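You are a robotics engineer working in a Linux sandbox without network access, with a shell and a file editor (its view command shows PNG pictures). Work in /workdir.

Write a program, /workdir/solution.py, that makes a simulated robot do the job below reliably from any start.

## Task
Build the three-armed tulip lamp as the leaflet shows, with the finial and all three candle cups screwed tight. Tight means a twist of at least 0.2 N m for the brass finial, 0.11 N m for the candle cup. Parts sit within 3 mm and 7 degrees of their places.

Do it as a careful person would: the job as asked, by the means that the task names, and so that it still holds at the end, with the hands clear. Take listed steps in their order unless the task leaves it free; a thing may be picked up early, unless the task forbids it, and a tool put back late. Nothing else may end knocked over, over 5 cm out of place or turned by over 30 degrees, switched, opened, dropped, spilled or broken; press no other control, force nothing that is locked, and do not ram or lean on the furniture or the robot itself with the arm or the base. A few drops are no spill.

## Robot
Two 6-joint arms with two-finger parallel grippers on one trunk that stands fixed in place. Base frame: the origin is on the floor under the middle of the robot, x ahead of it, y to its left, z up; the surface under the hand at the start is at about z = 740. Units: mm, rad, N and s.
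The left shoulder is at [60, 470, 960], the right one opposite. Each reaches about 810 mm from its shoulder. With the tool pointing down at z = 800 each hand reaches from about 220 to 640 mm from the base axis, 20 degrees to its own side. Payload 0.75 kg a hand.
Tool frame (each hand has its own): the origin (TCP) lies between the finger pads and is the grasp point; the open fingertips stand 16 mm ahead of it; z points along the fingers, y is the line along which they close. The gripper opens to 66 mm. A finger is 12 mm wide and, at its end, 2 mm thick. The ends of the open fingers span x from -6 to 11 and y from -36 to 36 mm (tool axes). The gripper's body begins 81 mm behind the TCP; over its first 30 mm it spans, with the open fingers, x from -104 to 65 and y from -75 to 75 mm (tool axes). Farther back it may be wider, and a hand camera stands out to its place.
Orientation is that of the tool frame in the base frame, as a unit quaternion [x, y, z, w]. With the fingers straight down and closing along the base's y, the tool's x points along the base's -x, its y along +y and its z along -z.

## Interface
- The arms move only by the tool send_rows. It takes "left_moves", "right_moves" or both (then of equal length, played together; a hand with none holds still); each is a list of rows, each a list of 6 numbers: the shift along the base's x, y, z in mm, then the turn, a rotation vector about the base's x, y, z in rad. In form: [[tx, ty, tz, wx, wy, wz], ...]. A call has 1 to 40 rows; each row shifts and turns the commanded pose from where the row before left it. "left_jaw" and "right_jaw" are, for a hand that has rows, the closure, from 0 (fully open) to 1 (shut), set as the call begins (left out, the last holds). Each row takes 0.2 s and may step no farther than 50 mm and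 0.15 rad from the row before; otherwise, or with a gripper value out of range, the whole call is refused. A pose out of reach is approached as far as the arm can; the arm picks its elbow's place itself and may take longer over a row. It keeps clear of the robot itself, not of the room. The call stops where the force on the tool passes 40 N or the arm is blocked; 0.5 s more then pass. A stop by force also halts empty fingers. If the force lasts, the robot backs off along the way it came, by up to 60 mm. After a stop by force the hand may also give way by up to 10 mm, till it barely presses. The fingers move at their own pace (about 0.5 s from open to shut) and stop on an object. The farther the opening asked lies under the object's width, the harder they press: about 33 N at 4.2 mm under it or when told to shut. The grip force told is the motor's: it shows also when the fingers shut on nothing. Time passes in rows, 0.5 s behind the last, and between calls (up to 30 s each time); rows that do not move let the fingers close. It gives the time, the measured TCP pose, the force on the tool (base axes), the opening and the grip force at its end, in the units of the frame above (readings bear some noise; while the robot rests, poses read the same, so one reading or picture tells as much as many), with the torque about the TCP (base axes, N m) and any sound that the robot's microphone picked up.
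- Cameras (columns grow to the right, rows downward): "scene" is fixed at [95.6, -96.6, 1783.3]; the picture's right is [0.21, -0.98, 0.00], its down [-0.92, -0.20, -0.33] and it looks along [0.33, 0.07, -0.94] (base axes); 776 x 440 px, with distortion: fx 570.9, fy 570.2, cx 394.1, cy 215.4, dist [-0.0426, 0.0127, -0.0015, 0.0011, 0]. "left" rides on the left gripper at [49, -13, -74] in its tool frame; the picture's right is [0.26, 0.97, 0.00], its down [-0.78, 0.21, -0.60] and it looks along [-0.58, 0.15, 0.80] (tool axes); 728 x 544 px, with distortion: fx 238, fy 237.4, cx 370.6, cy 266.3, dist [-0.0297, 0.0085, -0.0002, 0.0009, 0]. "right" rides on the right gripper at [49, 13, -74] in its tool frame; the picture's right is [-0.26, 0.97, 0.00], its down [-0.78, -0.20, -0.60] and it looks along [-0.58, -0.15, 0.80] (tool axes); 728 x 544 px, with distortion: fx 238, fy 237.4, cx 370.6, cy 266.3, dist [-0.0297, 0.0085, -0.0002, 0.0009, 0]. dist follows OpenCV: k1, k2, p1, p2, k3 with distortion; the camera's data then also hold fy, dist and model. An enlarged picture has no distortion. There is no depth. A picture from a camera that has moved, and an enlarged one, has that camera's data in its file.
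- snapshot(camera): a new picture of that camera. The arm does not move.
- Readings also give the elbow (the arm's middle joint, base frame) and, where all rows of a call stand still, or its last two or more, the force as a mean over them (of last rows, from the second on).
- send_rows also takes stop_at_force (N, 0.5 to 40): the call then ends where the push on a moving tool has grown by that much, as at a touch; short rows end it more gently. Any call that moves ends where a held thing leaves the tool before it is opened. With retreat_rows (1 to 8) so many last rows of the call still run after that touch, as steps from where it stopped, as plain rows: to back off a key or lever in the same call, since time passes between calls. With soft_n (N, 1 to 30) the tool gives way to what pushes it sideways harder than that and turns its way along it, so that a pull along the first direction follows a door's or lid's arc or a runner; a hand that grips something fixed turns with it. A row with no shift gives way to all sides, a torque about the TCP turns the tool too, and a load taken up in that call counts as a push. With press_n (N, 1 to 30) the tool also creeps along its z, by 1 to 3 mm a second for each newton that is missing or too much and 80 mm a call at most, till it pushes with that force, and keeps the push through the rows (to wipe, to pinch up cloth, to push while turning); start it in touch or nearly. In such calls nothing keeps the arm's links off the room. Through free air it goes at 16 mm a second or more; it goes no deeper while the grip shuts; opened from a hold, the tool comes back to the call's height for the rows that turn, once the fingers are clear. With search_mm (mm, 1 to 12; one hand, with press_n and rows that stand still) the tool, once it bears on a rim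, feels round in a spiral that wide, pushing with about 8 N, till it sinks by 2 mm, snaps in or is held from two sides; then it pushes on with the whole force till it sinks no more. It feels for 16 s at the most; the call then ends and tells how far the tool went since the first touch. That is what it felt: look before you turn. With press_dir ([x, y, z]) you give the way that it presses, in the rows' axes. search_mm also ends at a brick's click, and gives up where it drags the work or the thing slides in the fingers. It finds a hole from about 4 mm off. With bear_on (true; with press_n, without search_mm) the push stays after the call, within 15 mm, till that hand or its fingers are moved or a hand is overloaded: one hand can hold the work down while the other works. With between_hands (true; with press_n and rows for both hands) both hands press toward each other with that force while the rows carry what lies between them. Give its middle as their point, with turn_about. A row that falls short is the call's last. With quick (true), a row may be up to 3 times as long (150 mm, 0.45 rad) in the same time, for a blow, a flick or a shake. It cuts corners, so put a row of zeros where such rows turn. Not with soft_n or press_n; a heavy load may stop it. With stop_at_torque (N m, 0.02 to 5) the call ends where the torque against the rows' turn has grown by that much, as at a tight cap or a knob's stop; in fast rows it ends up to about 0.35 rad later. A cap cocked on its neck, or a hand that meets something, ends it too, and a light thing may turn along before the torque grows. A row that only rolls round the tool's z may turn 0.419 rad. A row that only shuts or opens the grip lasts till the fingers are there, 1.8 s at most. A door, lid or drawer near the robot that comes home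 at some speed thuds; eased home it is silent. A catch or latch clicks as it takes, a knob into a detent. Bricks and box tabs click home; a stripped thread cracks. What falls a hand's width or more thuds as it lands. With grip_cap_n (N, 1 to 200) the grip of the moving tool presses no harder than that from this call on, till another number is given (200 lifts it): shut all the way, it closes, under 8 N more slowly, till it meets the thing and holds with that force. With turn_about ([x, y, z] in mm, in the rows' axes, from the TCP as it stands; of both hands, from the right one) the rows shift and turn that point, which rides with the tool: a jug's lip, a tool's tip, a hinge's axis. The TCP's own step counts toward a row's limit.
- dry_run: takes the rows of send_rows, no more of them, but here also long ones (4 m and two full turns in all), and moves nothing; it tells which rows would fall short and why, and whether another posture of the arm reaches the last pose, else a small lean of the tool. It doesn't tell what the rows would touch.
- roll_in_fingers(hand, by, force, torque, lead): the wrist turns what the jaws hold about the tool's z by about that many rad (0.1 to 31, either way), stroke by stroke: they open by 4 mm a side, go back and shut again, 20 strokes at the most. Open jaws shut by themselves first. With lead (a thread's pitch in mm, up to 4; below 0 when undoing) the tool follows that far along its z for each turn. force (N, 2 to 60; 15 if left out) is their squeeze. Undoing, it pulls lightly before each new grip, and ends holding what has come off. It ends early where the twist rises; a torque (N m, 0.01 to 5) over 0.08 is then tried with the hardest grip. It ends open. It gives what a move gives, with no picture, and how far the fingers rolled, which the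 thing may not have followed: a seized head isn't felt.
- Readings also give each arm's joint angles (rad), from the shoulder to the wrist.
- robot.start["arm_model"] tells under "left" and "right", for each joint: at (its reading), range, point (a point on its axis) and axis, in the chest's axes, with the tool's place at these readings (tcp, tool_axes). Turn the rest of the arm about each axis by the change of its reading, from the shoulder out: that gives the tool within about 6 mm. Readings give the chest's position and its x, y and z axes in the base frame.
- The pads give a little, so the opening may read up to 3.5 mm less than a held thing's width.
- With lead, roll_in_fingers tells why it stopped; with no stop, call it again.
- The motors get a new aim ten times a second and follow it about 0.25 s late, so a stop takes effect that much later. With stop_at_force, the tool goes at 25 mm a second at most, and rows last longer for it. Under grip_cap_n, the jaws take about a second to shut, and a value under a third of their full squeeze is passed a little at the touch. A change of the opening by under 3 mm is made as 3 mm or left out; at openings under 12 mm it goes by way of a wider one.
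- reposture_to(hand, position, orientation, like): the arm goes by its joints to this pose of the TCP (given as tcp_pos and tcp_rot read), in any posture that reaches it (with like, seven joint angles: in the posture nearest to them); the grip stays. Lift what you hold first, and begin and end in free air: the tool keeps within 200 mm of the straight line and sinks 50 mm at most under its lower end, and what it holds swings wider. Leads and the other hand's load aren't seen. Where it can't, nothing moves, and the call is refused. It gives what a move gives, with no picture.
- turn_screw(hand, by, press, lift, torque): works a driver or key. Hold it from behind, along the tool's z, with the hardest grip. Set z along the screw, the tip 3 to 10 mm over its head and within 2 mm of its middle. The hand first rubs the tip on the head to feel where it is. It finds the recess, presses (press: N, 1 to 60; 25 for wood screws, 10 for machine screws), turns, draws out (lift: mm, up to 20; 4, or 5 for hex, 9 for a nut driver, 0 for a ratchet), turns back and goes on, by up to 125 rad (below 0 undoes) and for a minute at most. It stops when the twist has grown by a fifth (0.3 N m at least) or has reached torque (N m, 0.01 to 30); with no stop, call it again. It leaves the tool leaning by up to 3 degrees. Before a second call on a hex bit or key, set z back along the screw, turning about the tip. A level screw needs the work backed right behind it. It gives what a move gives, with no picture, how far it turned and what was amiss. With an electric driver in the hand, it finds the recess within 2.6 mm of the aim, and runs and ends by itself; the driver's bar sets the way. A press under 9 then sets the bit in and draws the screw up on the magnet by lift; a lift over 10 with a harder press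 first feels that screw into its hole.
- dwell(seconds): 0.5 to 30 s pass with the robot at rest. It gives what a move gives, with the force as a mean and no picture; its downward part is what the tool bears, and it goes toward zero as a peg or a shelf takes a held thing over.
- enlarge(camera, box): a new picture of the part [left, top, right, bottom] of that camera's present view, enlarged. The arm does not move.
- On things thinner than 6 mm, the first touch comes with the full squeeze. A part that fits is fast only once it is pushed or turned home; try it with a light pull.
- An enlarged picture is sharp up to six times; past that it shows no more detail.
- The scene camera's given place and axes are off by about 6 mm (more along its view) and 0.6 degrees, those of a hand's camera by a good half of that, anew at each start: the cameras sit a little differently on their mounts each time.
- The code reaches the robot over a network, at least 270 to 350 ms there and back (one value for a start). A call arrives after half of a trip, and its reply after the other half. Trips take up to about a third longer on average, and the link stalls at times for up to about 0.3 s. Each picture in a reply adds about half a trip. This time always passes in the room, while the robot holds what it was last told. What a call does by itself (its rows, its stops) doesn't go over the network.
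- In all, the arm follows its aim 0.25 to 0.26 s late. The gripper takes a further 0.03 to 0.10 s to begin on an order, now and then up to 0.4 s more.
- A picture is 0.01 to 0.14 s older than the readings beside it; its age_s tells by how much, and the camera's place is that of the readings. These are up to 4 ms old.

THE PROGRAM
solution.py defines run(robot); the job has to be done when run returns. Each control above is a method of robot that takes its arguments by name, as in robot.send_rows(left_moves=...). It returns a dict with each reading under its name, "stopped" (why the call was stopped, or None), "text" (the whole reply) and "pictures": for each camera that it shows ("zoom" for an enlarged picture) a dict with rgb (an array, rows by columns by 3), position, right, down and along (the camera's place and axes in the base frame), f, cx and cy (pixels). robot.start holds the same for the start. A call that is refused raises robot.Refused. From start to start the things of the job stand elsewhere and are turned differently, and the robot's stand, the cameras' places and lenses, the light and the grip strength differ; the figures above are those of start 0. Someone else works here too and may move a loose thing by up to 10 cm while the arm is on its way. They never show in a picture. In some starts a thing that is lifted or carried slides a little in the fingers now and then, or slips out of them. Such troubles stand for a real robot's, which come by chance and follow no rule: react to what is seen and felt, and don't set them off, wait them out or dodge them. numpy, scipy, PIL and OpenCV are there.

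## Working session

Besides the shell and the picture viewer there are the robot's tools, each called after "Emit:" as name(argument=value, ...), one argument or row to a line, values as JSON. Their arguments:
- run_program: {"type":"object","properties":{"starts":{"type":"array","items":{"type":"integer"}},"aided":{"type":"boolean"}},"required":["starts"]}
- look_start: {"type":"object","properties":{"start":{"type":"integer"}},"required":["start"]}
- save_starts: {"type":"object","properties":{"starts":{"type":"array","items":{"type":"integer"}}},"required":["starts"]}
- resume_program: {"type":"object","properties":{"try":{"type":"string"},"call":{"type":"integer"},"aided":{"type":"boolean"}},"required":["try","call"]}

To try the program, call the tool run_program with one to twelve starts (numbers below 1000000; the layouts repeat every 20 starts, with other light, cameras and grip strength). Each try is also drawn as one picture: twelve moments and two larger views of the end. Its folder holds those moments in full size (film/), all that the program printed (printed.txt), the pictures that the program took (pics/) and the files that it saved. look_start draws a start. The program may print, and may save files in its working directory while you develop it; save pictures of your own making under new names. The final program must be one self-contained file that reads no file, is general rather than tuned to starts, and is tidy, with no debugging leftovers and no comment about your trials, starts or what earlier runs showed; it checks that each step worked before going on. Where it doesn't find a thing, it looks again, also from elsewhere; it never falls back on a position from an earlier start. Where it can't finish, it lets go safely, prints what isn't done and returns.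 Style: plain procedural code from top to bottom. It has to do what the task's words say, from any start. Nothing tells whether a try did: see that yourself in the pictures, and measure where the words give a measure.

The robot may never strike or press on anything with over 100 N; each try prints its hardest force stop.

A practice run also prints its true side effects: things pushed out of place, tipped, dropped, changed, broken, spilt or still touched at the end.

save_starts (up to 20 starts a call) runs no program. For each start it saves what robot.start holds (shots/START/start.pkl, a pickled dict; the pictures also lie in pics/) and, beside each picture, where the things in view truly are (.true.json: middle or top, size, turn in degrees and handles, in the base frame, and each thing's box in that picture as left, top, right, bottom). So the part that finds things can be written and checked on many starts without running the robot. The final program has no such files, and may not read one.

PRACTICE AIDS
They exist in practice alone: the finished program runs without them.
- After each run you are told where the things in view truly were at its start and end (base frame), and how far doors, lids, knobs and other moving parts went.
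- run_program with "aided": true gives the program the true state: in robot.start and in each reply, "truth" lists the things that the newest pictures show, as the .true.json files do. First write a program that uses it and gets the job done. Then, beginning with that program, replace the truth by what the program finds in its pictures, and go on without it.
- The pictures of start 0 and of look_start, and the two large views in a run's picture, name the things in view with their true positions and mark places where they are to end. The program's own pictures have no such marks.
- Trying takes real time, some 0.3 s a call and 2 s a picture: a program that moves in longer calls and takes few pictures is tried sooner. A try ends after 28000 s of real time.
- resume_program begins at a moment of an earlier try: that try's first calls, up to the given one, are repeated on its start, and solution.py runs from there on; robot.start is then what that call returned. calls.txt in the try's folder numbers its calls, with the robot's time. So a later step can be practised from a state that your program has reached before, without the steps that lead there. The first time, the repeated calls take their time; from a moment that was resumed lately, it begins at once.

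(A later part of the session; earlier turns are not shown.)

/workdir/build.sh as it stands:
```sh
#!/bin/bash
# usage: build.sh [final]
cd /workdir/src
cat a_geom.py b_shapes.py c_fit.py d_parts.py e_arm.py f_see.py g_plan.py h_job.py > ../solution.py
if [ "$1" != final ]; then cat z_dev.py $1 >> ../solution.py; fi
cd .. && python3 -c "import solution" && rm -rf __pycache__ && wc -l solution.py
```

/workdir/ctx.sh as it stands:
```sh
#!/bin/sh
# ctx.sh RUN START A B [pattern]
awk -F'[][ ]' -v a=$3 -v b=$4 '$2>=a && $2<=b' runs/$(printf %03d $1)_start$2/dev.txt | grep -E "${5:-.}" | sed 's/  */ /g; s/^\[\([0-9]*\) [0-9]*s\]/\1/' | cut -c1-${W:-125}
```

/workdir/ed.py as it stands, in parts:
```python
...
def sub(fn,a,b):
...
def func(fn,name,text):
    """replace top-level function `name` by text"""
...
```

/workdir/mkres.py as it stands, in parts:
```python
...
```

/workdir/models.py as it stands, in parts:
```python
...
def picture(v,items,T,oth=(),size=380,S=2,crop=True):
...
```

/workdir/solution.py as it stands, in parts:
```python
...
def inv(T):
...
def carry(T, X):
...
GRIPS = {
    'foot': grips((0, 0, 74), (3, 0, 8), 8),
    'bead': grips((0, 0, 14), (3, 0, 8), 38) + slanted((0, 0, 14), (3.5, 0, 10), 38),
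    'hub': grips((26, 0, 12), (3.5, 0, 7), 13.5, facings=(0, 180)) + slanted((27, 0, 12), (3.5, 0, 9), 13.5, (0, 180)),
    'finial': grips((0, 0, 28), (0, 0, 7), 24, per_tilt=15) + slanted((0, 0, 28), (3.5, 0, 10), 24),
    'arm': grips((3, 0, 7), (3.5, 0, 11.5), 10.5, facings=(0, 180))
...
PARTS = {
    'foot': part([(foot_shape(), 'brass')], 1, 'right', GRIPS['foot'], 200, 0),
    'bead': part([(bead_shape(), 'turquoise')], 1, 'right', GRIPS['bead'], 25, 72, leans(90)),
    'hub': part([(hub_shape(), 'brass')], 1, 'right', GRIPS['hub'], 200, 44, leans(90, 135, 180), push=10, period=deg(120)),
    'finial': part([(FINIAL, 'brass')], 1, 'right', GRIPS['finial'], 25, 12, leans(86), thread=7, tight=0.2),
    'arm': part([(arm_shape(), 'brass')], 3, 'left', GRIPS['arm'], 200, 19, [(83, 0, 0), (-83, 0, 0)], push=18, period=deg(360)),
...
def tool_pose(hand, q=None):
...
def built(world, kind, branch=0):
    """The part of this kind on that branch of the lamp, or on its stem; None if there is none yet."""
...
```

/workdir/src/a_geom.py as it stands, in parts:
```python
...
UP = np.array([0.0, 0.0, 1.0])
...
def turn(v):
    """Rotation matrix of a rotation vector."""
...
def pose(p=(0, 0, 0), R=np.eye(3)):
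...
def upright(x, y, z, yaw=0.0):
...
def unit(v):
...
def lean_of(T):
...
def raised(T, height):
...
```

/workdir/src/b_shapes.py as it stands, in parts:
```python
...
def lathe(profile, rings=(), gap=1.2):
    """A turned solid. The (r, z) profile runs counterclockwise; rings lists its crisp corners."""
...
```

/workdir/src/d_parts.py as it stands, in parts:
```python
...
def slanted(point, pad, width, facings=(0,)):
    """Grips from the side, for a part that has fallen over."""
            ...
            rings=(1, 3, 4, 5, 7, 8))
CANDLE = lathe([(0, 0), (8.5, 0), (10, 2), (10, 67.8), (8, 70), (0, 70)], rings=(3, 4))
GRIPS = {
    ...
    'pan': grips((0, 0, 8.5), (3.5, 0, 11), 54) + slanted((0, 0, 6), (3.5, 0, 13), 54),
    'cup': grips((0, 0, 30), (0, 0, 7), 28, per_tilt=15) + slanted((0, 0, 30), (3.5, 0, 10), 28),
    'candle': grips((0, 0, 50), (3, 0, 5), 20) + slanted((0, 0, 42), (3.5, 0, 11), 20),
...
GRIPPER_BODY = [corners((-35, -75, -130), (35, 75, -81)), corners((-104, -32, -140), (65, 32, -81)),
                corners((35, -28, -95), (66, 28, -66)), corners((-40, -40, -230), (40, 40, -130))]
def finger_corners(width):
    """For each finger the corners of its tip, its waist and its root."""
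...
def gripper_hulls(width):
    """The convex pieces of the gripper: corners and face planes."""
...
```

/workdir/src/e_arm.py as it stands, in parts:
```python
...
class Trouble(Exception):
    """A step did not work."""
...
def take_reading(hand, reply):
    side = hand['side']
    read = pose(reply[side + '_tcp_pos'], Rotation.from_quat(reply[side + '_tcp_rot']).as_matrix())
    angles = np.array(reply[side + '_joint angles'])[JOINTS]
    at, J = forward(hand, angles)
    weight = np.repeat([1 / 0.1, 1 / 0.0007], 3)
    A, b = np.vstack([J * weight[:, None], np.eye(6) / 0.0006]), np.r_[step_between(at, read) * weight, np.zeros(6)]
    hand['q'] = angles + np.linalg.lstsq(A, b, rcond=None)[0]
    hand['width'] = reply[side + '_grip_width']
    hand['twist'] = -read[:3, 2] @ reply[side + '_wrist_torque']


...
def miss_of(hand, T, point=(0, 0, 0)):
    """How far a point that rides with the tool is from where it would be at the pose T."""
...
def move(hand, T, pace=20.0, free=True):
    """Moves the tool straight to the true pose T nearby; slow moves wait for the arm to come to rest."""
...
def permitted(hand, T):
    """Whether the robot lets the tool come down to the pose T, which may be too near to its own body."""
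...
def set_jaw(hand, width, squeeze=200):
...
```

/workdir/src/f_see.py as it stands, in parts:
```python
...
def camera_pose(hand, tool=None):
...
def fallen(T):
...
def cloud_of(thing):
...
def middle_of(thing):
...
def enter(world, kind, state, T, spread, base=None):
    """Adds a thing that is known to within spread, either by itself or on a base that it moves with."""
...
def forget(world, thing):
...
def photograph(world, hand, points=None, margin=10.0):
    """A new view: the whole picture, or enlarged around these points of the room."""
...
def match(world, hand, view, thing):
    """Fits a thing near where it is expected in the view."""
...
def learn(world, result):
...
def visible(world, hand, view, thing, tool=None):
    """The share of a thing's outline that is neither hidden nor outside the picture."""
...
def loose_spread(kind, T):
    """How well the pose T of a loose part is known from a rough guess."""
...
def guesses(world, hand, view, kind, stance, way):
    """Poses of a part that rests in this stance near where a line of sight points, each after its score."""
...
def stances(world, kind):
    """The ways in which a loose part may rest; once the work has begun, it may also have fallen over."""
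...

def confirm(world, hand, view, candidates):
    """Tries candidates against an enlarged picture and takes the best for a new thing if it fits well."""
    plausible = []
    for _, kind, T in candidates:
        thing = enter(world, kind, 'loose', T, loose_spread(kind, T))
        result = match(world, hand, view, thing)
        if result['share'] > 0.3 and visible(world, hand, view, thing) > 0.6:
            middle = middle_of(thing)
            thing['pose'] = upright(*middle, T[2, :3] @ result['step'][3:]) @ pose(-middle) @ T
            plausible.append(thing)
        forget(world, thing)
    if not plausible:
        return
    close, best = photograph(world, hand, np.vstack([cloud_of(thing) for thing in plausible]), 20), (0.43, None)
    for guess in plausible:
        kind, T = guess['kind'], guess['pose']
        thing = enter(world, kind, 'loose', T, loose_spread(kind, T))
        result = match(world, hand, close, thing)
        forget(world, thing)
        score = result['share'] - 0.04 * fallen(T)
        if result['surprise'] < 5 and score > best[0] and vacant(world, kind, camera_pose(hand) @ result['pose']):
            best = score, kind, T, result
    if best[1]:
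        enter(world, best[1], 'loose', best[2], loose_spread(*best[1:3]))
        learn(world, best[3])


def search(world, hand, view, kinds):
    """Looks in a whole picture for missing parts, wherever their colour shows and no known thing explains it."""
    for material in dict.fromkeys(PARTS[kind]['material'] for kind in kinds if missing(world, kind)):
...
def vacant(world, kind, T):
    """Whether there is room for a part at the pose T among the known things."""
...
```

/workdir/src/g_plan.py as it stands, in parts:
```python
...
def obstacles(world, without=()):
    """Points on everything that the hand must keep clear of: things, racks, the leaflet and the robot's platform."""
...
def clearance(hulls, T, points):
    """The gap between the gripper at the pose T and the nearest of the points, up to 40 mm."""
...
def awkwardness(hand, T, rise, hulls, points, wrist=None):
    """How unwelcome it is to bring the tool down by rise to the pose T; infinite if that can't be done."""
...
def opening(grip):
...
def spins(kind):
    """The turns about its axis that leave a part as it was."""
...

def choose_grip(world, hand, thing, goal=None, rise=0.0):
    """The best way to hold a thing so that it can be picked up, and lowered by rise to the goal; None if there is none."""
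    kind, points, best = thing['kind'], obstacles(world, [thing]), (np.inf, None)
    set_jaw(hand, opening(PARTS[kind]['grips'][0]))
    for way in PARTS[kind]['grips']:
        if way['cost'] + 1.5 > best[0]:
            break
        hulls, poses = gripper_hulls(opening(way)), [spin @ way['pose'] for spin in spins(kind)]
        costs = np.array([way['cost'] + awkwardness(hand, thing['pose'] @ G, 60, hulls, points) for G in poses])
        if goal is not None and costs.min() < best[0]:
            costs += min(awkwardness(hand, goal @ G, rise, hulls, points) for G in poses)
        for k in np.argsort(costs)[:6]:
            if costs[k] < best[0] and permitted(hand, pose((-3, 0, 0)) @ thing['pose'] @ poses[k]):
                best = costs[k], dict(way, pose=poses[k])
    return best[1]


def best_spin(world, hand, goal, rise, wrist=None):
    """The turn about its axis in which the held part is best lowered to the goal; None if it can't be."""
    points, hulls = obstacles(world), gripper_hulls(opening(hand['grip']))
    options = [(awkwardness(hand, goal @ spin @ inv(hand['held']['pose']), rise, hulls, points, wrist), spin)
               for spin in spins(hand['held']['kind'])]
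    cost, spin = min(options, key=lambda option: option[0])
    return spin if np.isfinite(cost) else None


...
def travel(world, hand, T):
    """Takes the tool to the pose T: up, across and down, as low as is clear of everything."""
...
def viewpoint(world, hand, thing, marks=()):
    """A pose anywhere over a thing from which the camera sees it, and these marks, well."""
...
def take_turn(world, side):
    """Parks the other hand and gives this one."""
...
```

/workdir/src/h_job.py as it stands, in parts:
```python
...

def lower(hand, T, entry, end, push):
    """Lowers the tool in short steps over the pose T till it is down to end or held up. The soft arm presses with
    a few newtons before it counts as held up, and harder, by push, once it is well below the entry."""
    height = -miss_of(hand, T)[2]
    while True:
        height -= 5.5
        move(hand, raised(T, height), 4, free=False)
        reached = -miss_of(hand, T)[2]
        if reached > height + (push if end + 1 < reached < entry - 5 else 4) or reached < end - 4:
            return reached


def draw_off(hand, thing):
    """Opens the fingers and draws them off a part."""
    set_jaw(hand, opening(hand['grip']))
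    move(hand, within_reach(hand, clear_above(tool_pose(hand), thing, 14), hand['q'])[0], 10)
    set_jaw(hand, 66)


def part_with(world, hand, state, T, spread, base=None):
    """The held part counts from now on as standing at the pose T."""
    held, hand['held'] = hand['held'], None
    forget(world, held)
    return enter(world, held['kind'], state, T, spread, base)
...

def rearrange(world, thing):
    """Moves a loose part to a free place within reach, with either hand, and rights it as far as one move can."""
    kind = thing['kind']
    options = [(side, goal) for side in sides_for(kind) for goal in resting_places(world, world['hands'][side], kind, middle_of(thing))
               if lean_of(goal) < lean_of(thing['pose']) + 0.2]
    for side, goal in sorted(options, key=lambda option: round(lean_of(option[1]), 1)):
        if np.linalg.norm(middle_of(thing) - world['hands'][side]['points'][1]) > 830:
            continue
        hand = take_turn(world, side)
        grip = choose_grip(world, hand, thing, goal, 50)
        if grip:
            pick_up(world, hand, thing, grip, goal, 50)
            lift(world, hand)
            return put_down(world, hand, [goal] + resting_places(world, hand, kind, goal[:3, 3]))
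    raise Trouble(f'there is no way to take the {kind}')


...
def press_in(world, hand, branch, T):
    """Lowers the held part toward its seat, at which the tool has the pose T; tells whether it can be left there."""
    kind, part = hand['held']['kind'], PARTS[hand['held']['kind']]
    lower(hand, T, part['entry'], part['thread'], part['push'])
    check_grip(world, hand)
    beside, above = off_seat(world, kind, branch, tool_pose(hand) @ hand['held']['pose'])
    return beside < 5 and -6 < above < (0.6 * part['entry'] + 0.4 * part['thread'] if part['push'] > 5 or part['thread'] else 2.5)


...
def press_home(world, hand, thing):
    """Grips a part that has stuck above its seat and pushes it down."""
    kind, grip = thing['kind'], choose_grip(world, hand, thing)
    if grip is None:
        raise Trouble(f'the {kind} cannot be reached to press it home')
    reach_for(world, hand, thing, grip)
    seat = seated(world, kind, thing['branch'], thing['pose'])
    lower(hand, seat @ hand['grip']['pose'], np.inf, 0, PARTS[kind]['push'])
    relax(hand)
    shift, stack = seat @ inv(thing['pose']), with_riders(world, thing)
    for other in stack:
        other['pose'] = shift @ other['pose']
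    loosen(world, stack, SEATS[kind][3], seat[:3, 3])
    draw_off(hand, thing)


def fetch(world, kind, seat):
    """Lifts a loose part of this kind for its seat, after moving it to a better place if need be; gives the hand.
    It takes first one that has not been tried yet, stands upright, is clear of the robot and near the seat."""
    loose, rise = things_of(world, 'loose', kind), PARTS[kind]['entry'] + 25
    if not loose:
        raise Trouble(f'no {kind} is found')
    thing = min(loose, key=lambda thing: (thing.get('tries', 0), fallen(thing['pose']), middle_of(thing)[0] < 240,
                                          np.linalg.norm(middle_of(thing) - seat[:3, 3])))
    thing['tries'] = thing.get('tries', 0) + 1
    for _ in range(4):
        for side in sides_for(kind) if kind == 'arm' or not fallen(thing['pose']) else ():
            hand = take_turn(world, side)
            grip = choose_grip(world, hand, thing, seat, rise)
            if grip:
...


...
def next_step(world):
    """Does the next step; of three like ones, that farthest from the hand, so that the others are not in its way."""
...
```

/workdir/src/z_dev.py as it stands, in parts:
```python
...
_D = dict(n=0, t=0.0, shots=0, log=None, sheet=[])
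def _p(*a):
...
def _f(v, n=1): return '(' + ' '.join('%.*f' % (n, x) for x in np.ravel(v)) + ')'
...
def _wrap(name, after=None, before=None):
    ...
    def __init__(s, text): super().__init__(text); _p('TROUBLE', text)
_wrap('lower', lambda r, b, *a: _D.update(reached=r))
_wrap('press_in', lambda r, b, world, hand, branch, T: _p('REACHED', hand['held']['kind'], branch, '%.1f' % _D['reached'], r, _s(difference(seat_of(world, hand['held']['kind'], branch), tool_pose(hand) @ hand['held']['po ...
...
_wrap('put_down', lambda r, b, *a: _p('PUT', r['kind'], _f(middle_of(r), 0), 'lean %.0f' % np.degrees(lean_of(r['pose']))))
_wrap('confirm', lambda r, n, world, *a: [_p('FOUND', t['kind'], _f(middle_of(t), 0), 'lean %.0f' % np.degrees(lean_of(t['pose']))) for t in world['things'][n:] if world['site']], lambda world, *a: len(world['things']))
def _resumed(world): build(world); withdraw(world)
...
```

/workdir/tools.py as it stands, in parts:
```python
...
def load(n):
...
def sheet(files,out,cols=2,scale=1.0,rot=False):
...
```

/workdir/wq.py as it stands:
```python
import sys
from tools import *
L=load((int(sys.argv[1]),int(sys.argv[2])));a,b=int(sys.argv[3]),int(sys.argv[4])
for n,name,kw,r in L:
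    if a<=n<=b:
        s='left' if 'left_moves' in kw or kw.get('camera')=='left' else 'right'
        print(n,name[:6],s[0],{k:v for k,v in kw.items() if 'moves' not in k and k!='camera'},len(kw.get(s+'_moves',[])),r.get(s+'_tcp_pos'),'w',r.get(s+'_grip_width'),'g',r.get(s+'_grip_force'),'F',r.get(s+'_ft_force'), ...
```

```bash
cd /workdir; cat > t23.py <<'E'
# closing width of every grip, from the geometry
import solution as S, numpy as np
from solution import *
def dense(kind):
    P=np.vstack([np.vstack([s['pairs'][:, :3], s['edges'][:, :3]]) for s,_,_ in PARTS[kind]['items']]);return P[np.isfinite(P).all(1)]
for kind,part in PARTS.items():
    P=dense(kind);out=[]
    for way in GRIPS[kind]:
        X=carry(inv(way['pose']),P)
        t=(16-X[:,2])/41
        inside=(t>=0)&(t<=1)&(X[:,0]>-1.4-14.1*t)&(X[:,0]<8.85+8.15*t)
        Y=X[inside];rel=-0.1+3.77*t[inside]
        if not len(Y): out.append('none');continue
        a=np.argmax(Y[:,1]-rel);b=np.argmax(-Y[:,1]-rel)
        w=(Y[a,1]-rel[a])+(-Y[b,1]-rel[b])
        behind=X[(t>1)&(abs(X[:,0])<26)&(X[:,2]>-81)]
        R=way['pose'][:3,:3]
        tilt=np.degrees(np.arctan2(np.hypot(R[0,2],R[1,2]),-R[2,2]))*np.sign(R[2,0]+1e-9)
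        if abs(w-way['width'])>1.5 or Y[a,2]<way['pad'][2]-8 : out.append('tilt%.0f(c%.0f) w%.1f/%.1f z%.0f'%(tilt,way['cost'],w,way['width'],Y[a,2]))
    print(kind,len(GRIPS[kind]),out)
E
python3 t23.py
```

```text
foot 7 []
bead 39 []
hub 78 ['tilt0(c0) w11.9/13.5 z6', 'tilt-10(c1) w11.9/13.5 z6', 'tilt10(c1) w11.9/13.5 z6', 'tilt-20(c2) w12.2/13.5 z-19', 'tilt20(c2) w11.9/13.5 z6', 'tilt-30(c3) w15.3/13.5 z-20', 'tilt-40(c3) w15.8/13.5 z-17', 'tilt0(c2) w11.2/13.5 z2', 'tilt-10(c2) w11.4/13.5 z4', 'tilt10(c2) w11.3/13.5 z-16', 'tilt-20(c3) w11.4/13.5 z4', 'tilt20(c3) w15.6/13.5 z-18', 'tilt-30(c4) w11.4/13.5 z4', 'tilt-40(c5) w11.5/13.5 z4', 'tilt-35(c25) w15.6/13.5 z-18', 'tilt-40(c25) w15.9/13.5 z-16', 'tilt-45(c25) w16.2/13.5 z-16', 'tilt-50(c25) w16.3/13.5 z-15', 'tilt-55(c25) w44.6/13.5 z-24', 'tilt-60(c25) w46.8/13.5 z-25', 'tilt-65(c25) w43.2/13.5 z-25', 'tilt-75(c25) w40.0/13.5 z-25', 'tilt-90(c25) w43.2/13.5 z-25', 'tilt-105(c25) w53.8/13.5 z-25', 'tilt-120(c25) w58.7/13.5 z-25', 'tilt-125(c25) w58.2/13.5 z-25', 'tilt-130(c25) w44.6/13.5 z-25', 'tilt-135(c25) w51.4/13.5 z-25', 'tilt-140(c25) w40.6/13.5 z-21', 'tilt-145(c25) w16.4/13.5 z-14', 'tilt45(c25) w11.9/13.5 z6', 'tilt50(c25) w12.0/13.5 z7', 'tilt55(c25) w11.9/13.5 z6', 'tilt60(c25) w11.9/13.5 z6', 'tilt65(c25) w11.9/13.5 z6', 'tilt75(c25) w11.9/13.5 z6', 'tilt90(c25) w11.6/13.5 z5', 'tilt105(c25) w11.4/13.5 z4', 'tilt-35(c27) w12.0/13.5 z7', 'tilt-40(c27) w11.9/13.5 z6', 'tilt-45(c27) w11.9/13.5 z6', 'tilt-50(c27) w11.9/13.5 z6', 'tilt-55(c27) w12.0/13.5 z7', 'tilt-105(c27) w11.5/13.5 z4', 'tilt35(c27) w16.5/13.5 z-15', 'tilt40(c27) w16.6/13.5 z-13', 'tilt45(c27) w36.5/13.5 z-19', 'tilt50(c27) w56.0/13.5 z-25', 'tilt55(c27) w58.2/13.5 z-25', 'tilt60(c27) w58.7/13.5 z-25', 'tilt65(c27) w58.6/13.5 z-25',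 'tilt75(c27) w40.0/13.5 z-25', 'tilt90(c27) w43.2/13.5 z-25', 'tilt105(c27) w35.5/13.5 z-24', 'tilt120(c27) w37.7/13.5 z-25', 'tilt125(c27) w40.0/13.5 z-25', 'tilt130(c27) w44.6/13.5 z-25', 'tilt135(c27) w29.0/13.5 z-21', 'tilt140(c27) w16.0/13.5 z-17', 'tilt145(c27) w14.4/13.5 z-13']
finial 39 []
arm 148 ['tilt20(c17) w12.0/9.4 z15', 'tilt20(c17) w12.0/9.4 z7', 'tilt-22(c18) w11.2/9.4 z15', 'tilt-22(c18) w11.2/9.4 z8', 'tilt22(c18) w12.7/9.4 z16', 'tilt22(c18) w12.7/9.4 z6', 'tilt28(c19) w12.8/9.4 z15', 'tilt28(c19) w12.8/9.4 z5', 'tilt20(c19) w12.0/9.4 z15', 'tilt20(c19) w12.0/9.4 z7', 'tilt-22(c20) w12.6/9.4 z16', 'tilt-22(c20) w12.6/9.4 z6', 'tilt22(c20) w11.2/9.4 z15', 'tilt22(c20) w11.2/9.4 z8', 'tilt-28(c21) w12.8/9.4 z15', 'tilt-28(c21) w12.8/9.4 z5', 'tilt-36(c22) w13.4/9.4 z16', 'tilt-36(c22) w13.4/9.4 z3', 'tilt-41(c21) w10.7/9.4 z2', 'tilt-44(c23) w13.7/9.4 z16', 'tilt-44(c23) w13.7/9.4 z1', 'tilt-35(c26) w88.6/9.4 z15', 'tilt-40(c26) w88.7/9.4 z15', 'tilt-45(c26) w88.8/9.4 z15', 'tilt-50(c26) w88.7/9.4 z16', 'tilt-55(c26) w88.5/9.4 z16', 'tilt-60(c26) w87.5/9.4 z16', 'tilt-65(c26) w86.7/9.4 z16', 'tilt-75(c26) w85.3/9.4 z16', 'tilt-90(c26) w85.3/9.4 z15', 'tilt-105(c26) w85.3/9.4 z16', 'tilt-120(c26) w85.5/9.4 z16', 'tilt-125(c26) w85.5/9.4 z16', 'tilt-130(c26) w85.5/9.4 z16', 'tilt-135(c26) w85.5/9.4 z16', 'tilt-140(c26) w85.5/9.4 z16', 'tilt-145(c26) w85.5/9.4 z16', 'tilt35(c26) w88.6/9.4 z15', 'tilt40(c26) w88.6/9.4 z15', 'tilt45(c26) w88.3/9.4 z15', 'tilt50(c26) w87.9/9.4 z16', 'tilt55(c26) w87.4/9.4 z16', 'tilt60(c26) w86.1/9.4 z16', 'tilt65(c26) w85.4/9.4 z16', 'tilt75(c26) w85.3/9.4 z16', 'tilt90(c26) w85.3/9.4 z15', 'tilt105(c26) w85.3/9.4 z16', 'tilt120(c26) w85.5/9.4 z16', 'tilt125(c26) w85.5/9.4 z16', 'tilt130(c26) w85.5/9.4 z16', 'tilt135(c26) w85.5/9.4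 z16', 'tilt140(c26) w85.5/9.4 z16', 'tilt145(c26) w85.5/9.4 z16', 'tilt-35(c26) w88.6/9.4 z2', 'tilt-40(c26) w88.7/9.4 z3', 'tilt-45(c26) w88.8/9.4 z3', 'tilt-50(c26) w88.7/9.4 z3', 'tilt-55(c26) w88.5/9.4 z3', 'tilt-60(c26) w87.5/9.4 z3', 'tilt-65(c26) w86.7/9.4 z2', 'tilt-75(c26) w85.3/9.4 z13', 'tilt-90(c26) w85.3/9.4 z13', 'tilt-105(c26) w85.3/9.4 z13', 'tilt-120(c26) w85.5/9.4 z15', 'tilt-125(c26) w85.5/9.4 z16', 'tilt-130(c26) w85.5/9.4 z15', 'tilt-135(c26) w85.5/9.4 z16', 'tilt-140(c26) w85.5/9.4 z15', 'tilt-145(c26) w85.5/9.4 z15', 'tilt35(c26) w88.6/9.4 z2', 'tilt40(c26) w88.6/9.4 z2', 'tilt45(c26) w88.3/9.4 z2', 'tilt50(c26) w87.9/9.4 z1', 'tilt55(c26) w87.4/9.4 z1', 'tilt60(c26) w86.1/9.4 z2', 'tilt65(c26) w85.4/9.4 z13', 'tilt75(c26) w85.3/9.4 z13', 'tilt90(c26) w85.3/9.4 z12', 'tilt105(c26) w85.3/9.4 z13', 'tilt120(c26) w85.5/9.4 z15', 'tilt125(c26) w85.5/9.4 z16', 'tilt130(c26) w85.5/9.4 z15', 'tilt135(c26) w85.5/9.4 z16', 'tilt140(c26) w85.5/9.4 z15', 'tilt145(c26) w85.5/9.4 z15']
pan 39 []
cup 39 ['tilt-120(c25) w31.7/28.0 z-3', 'tilt-125(c25) w33.5/28.0 z-2', 'tilt-130(c25) w34.1/28.0 z-2', 'tilt-135(c25) w34.5/28.0 z-2', 'tilt-140(c25) w34.8/28.0 z-2', 'tilt-145(c25) w35.0/28.0 z-2', 'tilt105(c25) w28.9/28.0 z-3', 'tilt120(c25) w34.0/28.0 z-1', 'tilt125(c25) w35.1/28.0 z0', 'tilt130(c25) w35.3/28.0 z0', 'tilt135(c25) w35.3/28.0 z0', 'tilt140(c25) w35.2/28.0 z0', 'tilt145(c25) w35.0/28.0 z-1']
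candle 39 []
shade 39 ['tilt0(c0) w54.6/57.0 z-0', 'tilt-10(c1) w54.6/57.0 z-0', 'tilt10(c1) w54.6/57.0 z-0', 'tilt-20(c2) w54.6/57.0 z0', 'tilt20(c2) w54.6/57.0 z0', 'tilt-30(c3) w54.7/57.0 z1', 'tilt-40(c3) w54.7/57.0 z1']
```

```bash
cd /workdir; ls runs/022_start9/fits | grep candle | grep -E "check_grip|reach_for|look_at" | head -8; python3 - <<'E'
import glob,cv2
from tools import sheet
fs=sorted(glob.glob('runs/022_start9/fits/*candle*'))
import re
pick=[]
for l in open('runs/022_start9/dev.txt'):
    m=re.search(r'fit#(\d+) \d+ candle (reach_for|check_grip|look_at_lamp)',l)
    if m: pick.append(int(m.group(1)))
print(pick)
sheet([cv2.imread(glob.glob('runs/022_start9/fits/%04d_*'%n)[0]) for n in pick[:16:2]],'v/a.png',4,1)
E
```

```text
[666, 667, 668, 669, 670, 671, 672, 676, 677, 678, 679, 683, 684, 688, 689, 694, 695, 696, 697, 698, 699, 700, 704, 705, 709, 710, 718, 719, 720, 721, 722, 723, 724, 728, 729, 733, 734, 752, 758, 774, 780, 798, 805]
```

View /workdir/v/a.png

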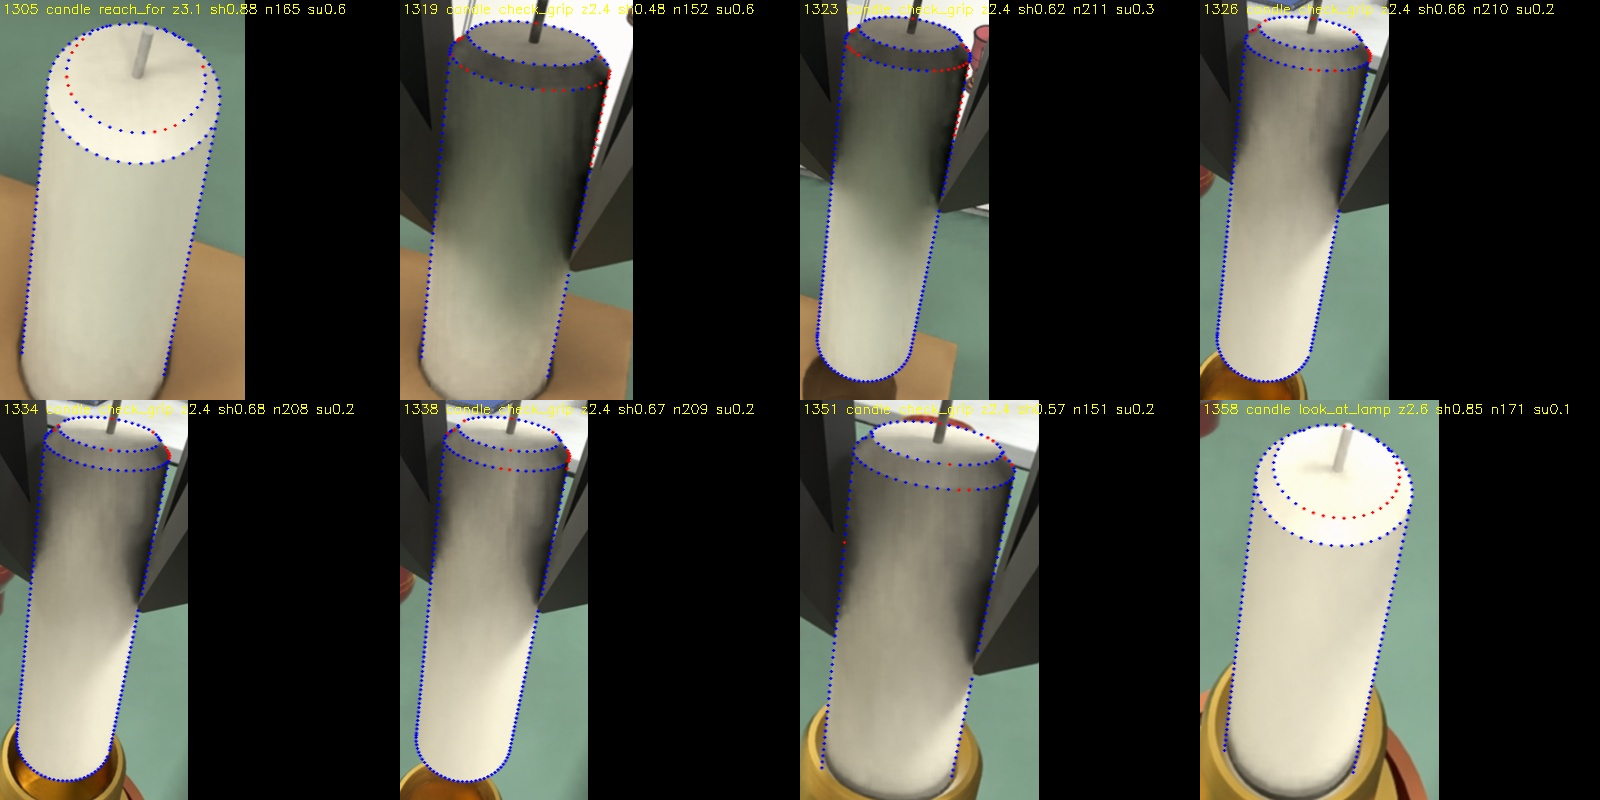

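```bash
cd /workdir; cp -r src src_v3; cat > e2.py <<'E'
from ed import *
sub('d_parts.py', "CANDLE = lathe([(0, 0), (8.5, 0), (10, 2), (10, 67.8), (8, 70), (0, 70)], rings=(3, 4))",
 "CANDLE = lathe([(0, 0), (8.5, 0), (10, 2), (10, 67.8), (8, 70), (0.7, 70), (0.7, 77.5), (0, 77.5)], rings=(3, 4))")
sub('d_parts.py', "+ slanted((0, 0, 30), (3.5, 0, 10), 28),", "+ slanted((0, 0, 30), (3.5, 0, 10), 28) + slanted((0, 0, 14.5), (3.5, 0, 9), 38),")
sub('e_arm.py', "    hand['twist'] = -read", "    hand['load'] = reply[side + '_ft_force'][2]\n    hand['twist'] = -read")
func('g_plan.py', 'choose_grip', '''def choose_grip(world, hand, thing, goal=None, rise=0.0):
    """The best way to hold a thing so that it can be picked up, and lowered by rise to the goal; None if there is none."""
    kind, points, best = thing['kind'], obstacles(world, [thing]), (np.inf, None)
    set_jaw(hand, opening(PARTS[kind]['grips'][0]))
    for way in PARTS[kind]['grips']:
        if way['cost'] + 1.5 > best[0]:
            break
        if clearance(gripper_hulls(way['width'] + 3.5), way['pose'], PARTS[kind]['cloud']) < 0:
            continue
        hulls, poses = gripper_hulls(opening(way)), [spin @ way['pose'] for spin in spins(kind)]
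        costs = np.array([way['cost'] + awkwardness(hand, thing['pose'] @ G, 60, hulls, points) for G in poses])
        if goal is not None and costs.min() < best[0]:
            costs += min(awkwardness(hand, goal @ G, rise, hulls, points) for G in poses)
        for k in np.argsort(costs)[:6]:
            T = thing['pose'] @ poses[k]
            if costs[k] < best[0] and min(clearance(hulls, raised(T, h), cloud_of(thing)) for h in (8, 16, 24, 32)) > 1.5 \\
                    and permitted(hand, pose((-3, 0, 0)) @ T):
                best = costs[k], dict(way, pose=poses[k])
    return best[1]
''')
func('f_see.py', 'confirm', '''def confirm(world, hand, view, candidates):
    """Tries candidates against an enlarged picture. The best is a new thing, which it gives, if it fits well and is in plain view."""
    plausible = []
    for _, kind, T in candidates:
        thing = enter(world, kind, 'loose', T, loose_spread(kind, T))
        result = match(world, hand, view, thing)
        if result['share'] > 0.3:
            middle = middle_of(thing)
            plausible.append(dict(kind=kind, pose=upright(*middle, T[2, :3] @ result['step'][3:]) @ pose(-middle) @ T,
                                  plain=visible(world, hand, view, thing) > 0.6))
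        forget(world, thing)
    if not any(guess['plain'] for guess in plausible):
        return None
    close, best = photograph(world, hand, np.vstack([cloud_of(guess) for guess in plausible]), 20), (0.43, dict(plain=False), None)
    for guess in plausible:
        kind, T = guess['kind'], guess['pose']
        thing = enter(world, kind, 'loose', T, loose_spread(kind, T))
        result = match(world, hand, close, thing)
        forget(world, thing)
        score = result['share'] - 0.04 * fallen(T)
        if result['surprise'] < 5 and result['count'] >= 60 and score > best[0] and vacant(world, kind, camera_pose(hand) @ result['pose']):
            best = score, guess, result
    _, guess, result = best
    if not guess['plain']:
        return None
    thing = enter(world, guess['kind'], 'loose', guess['pose'], loose_spread(guess['kind'], guess['pose']))
    learn(world, result)
    return thing
''')
func('h_job.py', 'lower', '''def lower(hand, T, entry, end, push):
    """Lowers the tool in short steps over the pose T till it is down to end or held up. The soft arm presses with
    a few newtons before it counts as held up, and harder, by push, once it is well below the entry."""
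    height = -miss_of(hand, T)[2]
    while True:
        height -= 5.5
        move(hand, raised(T, height), 4, free=False)
        reached = -miss_of(hand, T)[2]
        firm = push if end + 1 < reached < entry - 5 else 4
        if reached > height + firm or hand['load'] > 10 + firm or reached < end - 4:
            return reached


def work_in(hand, seat, T, kind):
    """Lowers a part into its seat, at which the tool has the pose T. Pushed a little askew it may jam half way;
    then it is pushed from each side in turn."""
    part = PARTS[kind]
    reached = lower(hand, T, part['entry'], part['thread'], part['push'])
    for aside in (-2.5, 0), (2.5, 0), (0, 1.5), (0, -1.5):
        if part['push'] > 5 and 1.5 < reached < part['entry'] - 5:
            move(hand, pose(seat[:3, :2] @ aside + (reached - 0.8 * part['push']) * UP) @ T, 6, free=False)
            reached = -miss_of(hand, T)[2]
''')
sub('h_job.py', "    lower(hand, T, part['entry'], part['thread'], part['push'])\n    check_grip", "    work_in(hand, T @ hand['held']['pose'], T, kind)\n    check_grip")
sub('h_job.py', "    lower(hand, seat @ hand['grip']['pose'], np.inf, 0, PARTS[kind]['push'])\n", "    work_in(hand, seat, seat @ hand['grip']['pose'], kind)\n")
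sub('h_job.py', '''def rearrange(world, thing):''', '''def look_closer(world, thing):
    """Makes sure from close by how a fallen part lies, and which way round; gives it as it is known then."""
    kind, middle = thing['kind'], middle_of(thing)
    hand = take_turn(world, min(world['hands'], key=lambda side: np.linalg.norm(middle - world['hands'][side]['points'][1])))
    travel(world, hand, viewpoint(world, hand, thing))
    view, way = photograph(world, hand), unit(carry(inv(camera_pose(hand)), middle))
    forget(world, thing)
    candidates = [(1, kind, upright(*middle, yaw) @ pose(-middle) @ thing['pose']) for yaw in (0, np.pi)]
    found = confirm(world, hand, view, candidates + [guess for stance in stances(world, kind) for guess in guesses(world, hand, view, kind, stance, way)])
    if found is None:
        raise Trouble(f'the {kind} is no longer where it was')
    found['tries'] = thing.get('tries', 0)
    return found


def rearrange(world, thing):''')
sub('h_job.py', '''    thing['tries'] = thing.get('tries', 0) + 1
    for _ in range(4):
''', '''    thing['tries'] = thing.get('tries', 0) + 1
    if fallen(thing['pose']):
        thing = look_closer(world, thing)
    for _ in range(4):
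''')
sub('z_dev.py', "_wrap('confirm', lambda r, n, world, *a: [_p('FOUND', t['kind'], _f(middle_of(t), 0), 'lean %.0f' % np.degrees(lean_of(t['pose']))) for t in world['things'][n:] if world['site']], lambda world, *a: len(world['things']))",
"_wrap('confirm', lambda t, b, world, *a: t and world['site'] and _p('FOUND', t['kind'], _f(middle_of(t), 0), 'lean %.0f' % np.degrees(lean_of(t['pose'])), 'axis', _f(t['pose'][:3, 2], 2)))")
sub('z_dev.py', "_wrap('lower', lambda r, b, *a: _D.update(reached=r))", "_wrap('work_in', lambda r, b, hand, seat, T, kind: _D.update(reached=-miss_of(hand, T)[2]))")
E
python3 e2.py; cat ed.py; ./build.sh; ls runs/022_start9/ | grep state | head -20
```

```text
import re
def sub(fn,a,b):
    s=open('/workdir/src/'+fn).read(); assert s.count(a)==1,(fn,a,s.count(a)); open('/workdir/src/'+fn,'w').write(s.replace(a,b))
def func(fn,name,text):
    """replace top-level function `name` by text"""
    s=open('/workdir/src/'+fn).read()
    m=re.search(r'^def '+name+r'\(.*?(?=\n\n\n|\n*\Z)',s,re.S|re.M); assert m,(fn,name)
    new=s[:m.start()]+text.strip('\n')+s[m.end():]
    open('/workdir/src/'+fn,'w').write(new.replace('\n\n\n\n\n\n','\n\n\n'))
2196 solution.py
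state_0051_survey.pkl
state_0077_lifted_pan.pkl
state_0127_done_foot.pkl
state_0149_lifted_bead.pkl
state_0175_in_bead0.pkl
state_0182_done_bead0.pkl
state_0207_lifted_hub.pkl
state_0232_in_hub0.pkl
state_0238_done_hub0.pkl
state_0259_lifted_finial.pkl
state_0278_in_finial0.pkl
state_0389_done_finial0.pkl
state_0413_lifted_arm.pkl
state_0413_recover1.pkl
state_0418_recover2.pkl
state_0471_lifted_arm.pkl
state_0488_in_arm1.pkl
state_0559_recover3.pkl
state_0626_recover4.pkl
state_0665_done_arm1.pkl
```

```bash
cd /workdir; cat > src/x4.py <<'E'
def _resumed(world):
    next_step(world)
E
python3 mkres.py 22 9 0471_lifted_arm x4.py
```

```text
2200 solution.py
470:470 973.3 s send_rows
471:471 973.8 s enlarge
472:472 975.1 s dry_run
473:473 983.0 s send_rows
/workdir/runs/022_start9/state_0471_lifted_arm.pkl 471
```

Emit:
resume_program(
  try="022_start9",
  call=471,
  aided=true,
)

```text
start 9: the program ran to its end; ended at 1156 s after 100 calls; force stops 0; side effects: none; picture: runs/023_start9/film.png
truly, at the start (base frame, mm): lamp foot middle [417.0, -79.0, 806.0], turned -87.0 degrees; turquoise bead middle [261.0, -274.0, 754.0], turned -58.0 degrees; lamp hub middle [227.0, -383.0, 756.0], turned -124.0 degrees; lamp arm middle [210.0, 165.0, 782.0], turned -90.0 degrees; drip pan middle [269.0, 45.0, 746.0], turned -113.0 degrees; short candle middle [480.0, 240.0, 780.0], turned -90.0 degrees; tulip shade middle [526.0, -273.0, 790.0], turned -118.0 degrees; lamp arm middle [265.0, 165.0, 782.0], turned -90.0 degrees; drip pan middle [420.0, 163.0, 746.0], turned -92.0 degrees; short candle middle [480.0, 180.0, 780.0], turned -90.0 degrees; tulip shade middle [423.0, -320.0, 790.0], turned -108.0 degrees; lamp arm middle [320.0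, 165.0, 782.0], turned -90.0 degrees; drip pan middle [292.0, 314.0, 746.0], turned -84.0 degrees; short candle middle [480.0, 120.0, 780.0], turned -90.0 degrees; tulip shade middle [414.0, -496.0, 790.0], turned -97.0 degrees; brass finial middle [281.0, -461.0, 764.0], turned -105.0 degrees
truly, at the end (base frame, mm): lamp foot middle [268.0, -37.0, 806.0], turned -91.0 degrees; turquoise bead middle [268.0, -37.0, 814.0], turned 33.0 degrees; lamp hub middle [273.0, -35.0, 844.0], turned -73.0 degrees; lamp arm middle [210.0, 165.0, 782.0], turned -90.0 degrees; drip pan middle [403.0, 314.0, 746.0], turned -106.0 degrees; short candle middle [480.0, 240.0, 780.0], turned -90.0 degrees; tulip shade middle [526.0, -273.0, 790.0], turned -118.0 degrees; lamp arm middle [255.0, -95.0, 858.0], turned -103.0 degrees; drip pan middle [420.0, 163.0, 746.0], turned -92.0 degrees; short candle middle [480.0, 180.0, 780.0], turned -90.0 degrees; tulip shade middle [423.0, -320.0, 790.0], turned -108.0 degrees; lamp arm middle [320.0, 165.0, 782.0], turned -90.0 degrees; drip pan middle [292.0, 314.0, 746.0], turned -84.0 degrees; short candle middle [480.0, 120.0, 780.0], turned -90.0 degrees; tulip shade middle [414.0, -496.0, 790.0], turned -97.0 degrees; brass finial middle [268.0, -37.0, 884.0], turned 129.0 degrees
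Traceback (most recent call last):
  File "solution.py", line 2192, in run
    _resumed(world)
    ~~~~~~~~^^^^^^^
  File "solution.py", line 2200, in _resumed
    next_step(world)
    ~~~~~~~~~^^^^^^^
  File "solution.py", line 1980, in next_step
    mount(world, kind, max(branches, key=lambda k: np.linalg.norm(seat_of(world, kind, k)[:3, 3] - shoulder)))
    ~~~~~^^^^^^^^^^^^^^^^^^^^^^^^^^^^^^^^^^^^^^^^^^^^^^^^^^^^^^^^^^^^^^^^^^^^^^^^^^^^^^^^^^^^^^^^^^^^^^^^^^^^^
  File "solution.py", line 2161, in w
    r = fn(*a, **k)
  File "solution.py", line 1885, in mount
    raise Trouble(f'the {kind} does not sit in its place')
<run_path>.Trouble: the arm does not sit in its place
```

```bash
cd /workdir; W=120 ./ctx.sh 23 9 478 600 "touch|TRUTH|BUILT|REACHED"
```

```text
478 TRUTH lamp arm (253 -93 887) yaw -104.0 tilt 0
479 TRUTH lamp arm (253 -93 882) yaw -105.0 tilt 0
480 TRUTH lamp arm (253 -93 876) yaw -105.0 tilt 0
481 TRUTH lamp arm (253 -93 893) yaw -105.0 tilt 0
482 TRUTH lamp arm (253 -94 890) yaw -104.0 tilt 0
483 TRUTH lamp arm (252 -93 880) yaw -104.0 tilt 0
484 TRUTH lamp arm (252 -92 876) yaw -105.0 tilt 0
485 TRUTH lamp arm (253 -92 870) yaw -105.0 tilt 0
485 move l 2 touch (257.3 -62.2 882.6) miss (-0.33 0.18 0.51)(2 3 0) F (2 -4 4)
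486 TRUTH lamp arm (253 -93 866) yaw -105.0 tilt 1
486 move l 2 touch (257.3 -62.2 877.1) miss (-0.25 0.86 -1.53)(8 6 1) F (5 -12 7)
487 move l 3 touch (257.3 -62.2 871.6) miss (-0.24 1.10 -4.59)(12 3 9) F (0 -5 10)
488 TRUTH lamp arm (253 -93 862) yaw -105.0 tilt 1
488 move l 4 touch (257.3 -62.2 866.1) miss (-0.21 1.53 -8.59)(15 5 5) F (0 2 9)
489 move l 5 touch (257.3 -62.2 860.6) miss (-0.40 2.02 -12.61)(20 10 6) F (3 -9 17)
490 TRUTH lamp arm (253 -94 859) yaw -104.0 tilt 4
490 move l 7 touch (257.3 -62.2 855.1) miss (-0.36 2.58 -17.58)(28 11 3) F (2 -4 20)
491 move l 9 touch (257.3 -62.2 849.6) miss (-0.52 2.87 -22.87)(35 13 3) F (2 -4 26)
492 move l 4 touch (258.0 -59.8 858.1) miss (0.19 4.95 -14.36)(33 12 0) F (-5 10 9)
493 move l 4 touch (256.7 -64.6 858.1) miss (-1.37 0.81 -14.25)(12 6 -9) F (-4 16 14)
494 move l 4 touch (258.8 -62.6 857.9) miss (0.75 2.50 -13.96)(21 6 -4) F (1 -4 16)
495 move l 4 touch (255.9 -61.8 857.5) miss (-2.12 3.21 -14.35)(25 9 -3) F (2 -2 16)
496 REACHED arm 1 5.9 True (0.55 0.61 6.15)(-9 54 12)
503 BUILT arm 1 True False (0.20 0.31 6.16)(-6 32 6)
521 move l 7 touch (257.7 -63.2 866.0) miss (-0.67 0.83 -5.54)(-0 7 0) F (8 -20 1)
522 move l 4 touch (257.7 -63.2 860.5) miss (-0.67 1.14 -11.04)(6 4 -1) F (-5 6 15)
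523 move l 6 touch (257.7 -63.2 855.0) miss (-0.90 1.45 -16.45)(15 7 -5) F (2 -2 22)
524 move l 8 touch (257.7 -63.2 849.5) miss (-0.91 1.95 -21.79)(21 8 -3) F (-4 10 23)
525 move l 4 touch (258.3 -60.8 856.9) miss (-0.29 4.35 -14.37)(27 7 -5) F (4 -13 20)
526 move l 4 touch (257.1 -65.6 856.8) miss (-1.36 -0.19 -14.32)(12 3 -8) F (-10 26 10)
527 move l 4 touch (259.1 -63.6 856.8) miss (0.51 1.86 -14.18)(17 2 -7) F (2 -10 21)
528 move l 4 touch (256.2 -62.8 856.5) miss (-2.06 2.47 -14.31)(22 5 -7) F (1 4 14)
535 BUILT arm 1 True False (0.51 0.50 6.38)(-7 48 10)
557 move l 9 touch (257.8 -63.3 866.4) miss (-0.46 0.85 -5.87)(-4 4 -2) F (8 -22 2)
558 move l 4 touch (257.8 -63.3 860.9) miss (-0.63 1.33 -11.25)(2 5 -4) F (3 -5 19)
559 move l 6 touch (257.8 -63.3 855.4) miss (-0.93 1.54 -16.77)(15 9 -5) F (3 -8 22)
560 move l 8 touch (257.8 -63.3 849.9) miss (-0.65 2.22 -21.70)(26 5 -6) F (0 -3 25)
561 move l 4 touch (258.5 -60.8 857.2) miss (0.01 4.40 -14.40)(27 6 -6) F (-2 2 14)
562 move l 4 touch (257.2 -65.7 857.2) miss (-1.37 0.04 -14.32)(14 3 -9) F (-10 28 11)
563 move l 4 touch (259.3 -63.6 857.2) miss (0.82 1.87 -14.22)(15 4 -7) F (-2 2 15)
564 move l 4 touch (256.4 -62.9 857.0) miss (-2.12 2.73 -14.19)(16 4 -9) F (5 -9 19)
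571 BUILT arm 1 True False (0.42 0.49 5.42)(-5 40 11)
```

```bash
cd /workdir; python3 wq.py 23 9 484 496 | cut -c1-120
```

```text
484 send_r l {} 6 [257.8, -64.6, 889.1] w 10.1 g 31.9 F [-0.6, 1.8, 2.0] 
485 send_r l {} 6 [258.5, -64.7, 883.1] w 10.1 g 31.7 F [2.3, -4.4, 3.8] 
486 send_r l {} 6 [258.3, -65.3, 879.6] w 10.1 g 31.6 F [4.7, -11.8, 7.0] 
487 send_r l {} 7 [258.4, -65.6, 877.2] w 10.1 g 31.6 F [0.4, -4.9, 10.5] 
488 send_r l {} 8 [258.4, -66.1, 875.7] w 10.1 g 32.0 F [0.5, 2.4, 9.3] 
489 send_r l {} 9 [258.5, -66.7, 874.2] w 10.1 g 31.8 F [3.4, -9.3, 16.9] 
490 send_r l {} 11 [258.5, -67.2, 873.7] w 10.1 g 32.4 F [2.0, -4.2, 19.7] 
491 send_r l {} 13 [258.7, -67.5, 873.5] w 10.5 g 32.0 F [1.8, -4.1, 25.8] 
492 send_r l {} 5 [258.6, -67.2, 873.5] w 10.5 g 32.6 F [-5.1, 9.8, 8.7] 
493 send_r l {} 5 [258.9, -67.8, 873.3] w 10.1 g 31.9 F [-4.3, 16.3, 13.9] 
494 send_r l {} 5 [258.8, -67.4, 872.9] w 10.1 g 32.1 F [1.1, -4.1, 15.6] 
495 send_r l {} 5 [258.8, -67.4, 872.9] w 10.5 g 32.1 F [1.9, -1.5, 16.0] 
496 enlarg l {'box': [212, 161, 505, 380]} 0 None w None g None F None 
```

```bash
cd /workdir; ./build.sh; cat > t24.py <<'E'
import pickle,glob,sys
from solution import *
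for d,tag in (('runs/023_start9','in_arm1'),('runs/022_start4','in_arm2'),('runs/022_start1','in_arm'),('runs/022_start8','in_arm'),('runs/022_start12','in_arm'),('runs/022_start2','in_arm')):
  for f in sorted(glob.glob(d+'/state_*%s*'%tag)):
    w=pickle.load(open(f,'rb'));h=w['hands']['left'];T=tool_pose(h)
    fin=built(w,'finial');P=np.vstack([s['pairs'][:,:3] for s,_,_ in PARTS['finial']['items']]);P=carry(fin['pose'],P[np.isfinite(P).all(1)])
    print(f[5:],'lean %.0f'%(180-np.degrees(lean_of(T))),'closed %.1f open %.1f'%(clearance(gripper_hulls(10.5),T,P),clearance(gripper_hulls(22.5),T,P)),'thin %.1f'%clearance(gripper_hulls(10.5),T,cloud_of(fin)))
E
python3 t24.py
```

```text
2196 solution.py
023_start9/state_0497_in_arm1.pkl lean 11 closed -0.3 open 3.4 thin 0.8
022_start4/state_0430_in_arm2.pkl lean 11 closed -1.3 open 2.9 thin -0.2
022_start1/state_0425_in_arm0.pkl lean 0 closed 3.0 open 5.9 thin 4.3
022_start1/state_0477_in_arm1.pkl lean 1 closed 2.8 open 5.9 thin 2.9
022_start1/state_0525_in_arm2.pkl lean 1 closed 2.9 open 5.5 thin 3.6
022_start8/state_0398_in_arm2.pkl lean 0 closed 2.0 open 5.3 thin 2.5
022_start8/state_0451_in_arm0.pkl lean 1 closed 3.0 open 5.6 thin 3.1
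022_start8/state_0509_in_arm1.pkl lean 13 closed 13.8 open 13.8 thin 13.9
022_start12/state_0467_in_arm1.pkl lean 11 closed -1.3 open 3.3 thin -0.3
022_start12/state_0515_in_arm2.pkl lean 0 closed 2.7 open 5.8 thin 3.4
022_start12/state_0573_in_arm0.pkl lean 13 closed 13.1 open 13.1 thin 13.1
022_start2/state_0458_in_arm0.pkl lean 10 closed -0.5 open 3.5 thin -0.1
022_start2/state_0506_in_arm1.pkl lean 1 closed 3.0 open 5.5 thin 3.3
022_start2/state_0549_in_arm2.pkl lean 1 closed 2.7 open 5.4 thin 3.0
```

```bash
cd /workdir; cat > e2.py <<'E'
from ed import *
func('d_parts.py','gripper_hulls','''def gripper_hulls(*widths):
    """The convex pieces of the gripper, as it opens from one width to the other: corners and face planes."""
    fingers = np.concatenate([[np.r_[tip, waist] for tip, waist, _ in finger_corners(width)] for width in widths], 1)
    roots = np.concatenate([[np.r_[waist, root] for _, waist, root in finger_corners(width)] for width in widths], 1)
    return [(P, np.unique(ConvexHull(P).equations.round(4), axis=0)) for P in (*GRIPPER_BODY, *fingers, *roots)]
''')
sub('g_plan.py', "hulls, poses = gripper_hulls(opening(way)), [spin @ way['pose'] for spin in spins(kind)]", "hulls, poses = gripper_hulls(way['width'], opening(way)), [spin @ way['pose'] for spin in spins(kind)]")
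sub('g_plan.py', "min(clearance(hulls, raised(T, h), cloud_of(thing)) for h in (8, 16, 24, 32)) > 1.5 \\\n                    and permitted(hand, pose((-3, 0, 0)) @ T):", "gets_round(thing, way, T) and permitted(hand, pose((-3, 0, 0)) @ T):")
sub('g_plan.py', "points, hulls = obstacles(world), gripper_hulls(opening(hand['grip']))", "points, hulls = obstacles(world), gripper_hulls(hand['grip']['width'], opening(hand['grip']))")
sub('g_plan.py', "def choose_grip(", '''def gets_round(thing, grip, T):
    """Whether the open fingers pass a thing on their way down to the pose T."""
    hulls = gripper_hulls(opening(grip))
    return all(clearance(hulls, raised(T, height), cloud_of(thing)) > 1.5 for height in (8, 16, 24, 32))


def choose_grip(''')
func('h_job.py','work_in','')
sub('h_job.py', "    work_in(hand, T @ hand['held']['pose'], T, kind)\n    check_grip", "    lower(hand, T, part['entry'], part['thread'], part['push'])\n    check_grip")
sub('h_job.py', "    work_in(hand, seat, seat @ hand['grip']['pose'], kind)\n", "    lower(hand, seat @ hand['grip']['pose'], np.inf, 0, PARTS[kind]['push'])\n")
sub('z_dev.py', "_wrap('work_in', lambda r, b, hand, seat, T, kind: _D.update(reached=-miss_of(hand, T)[2]))", "_wrap('lower', lambda r, b, *a: _D.update(reached=r))")
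E
python3 e2.py; grep -n -A6 "return reached" src/h_job.py; cat > src/x4.py <<'E'
def _resumed(world):
    for _ in range(3): next_step(world)
E
python3 mkres.py 22 9 done_finial0 x4.py
```

```text
142:            return reached
143-
144-
145-def draw_off(hand, thing):
146-    """Opens the fingers and draws them off a part."""
147-    set_jaw(hand, opening(hand['grip']))
148-    move(hand, within_reach(hand, clear_above(tool_pose(hand), thing, 14), hand['q'])[0], 10)
2195 solution.py
388:388 808.4 s send_rows
389:389 808.7 s snapshot
390:390 816.7 s send_rows
391:391 817.9 s send_rows
/workdir/runs/022_start9/state_0389_done_finial0.pkl 389
```

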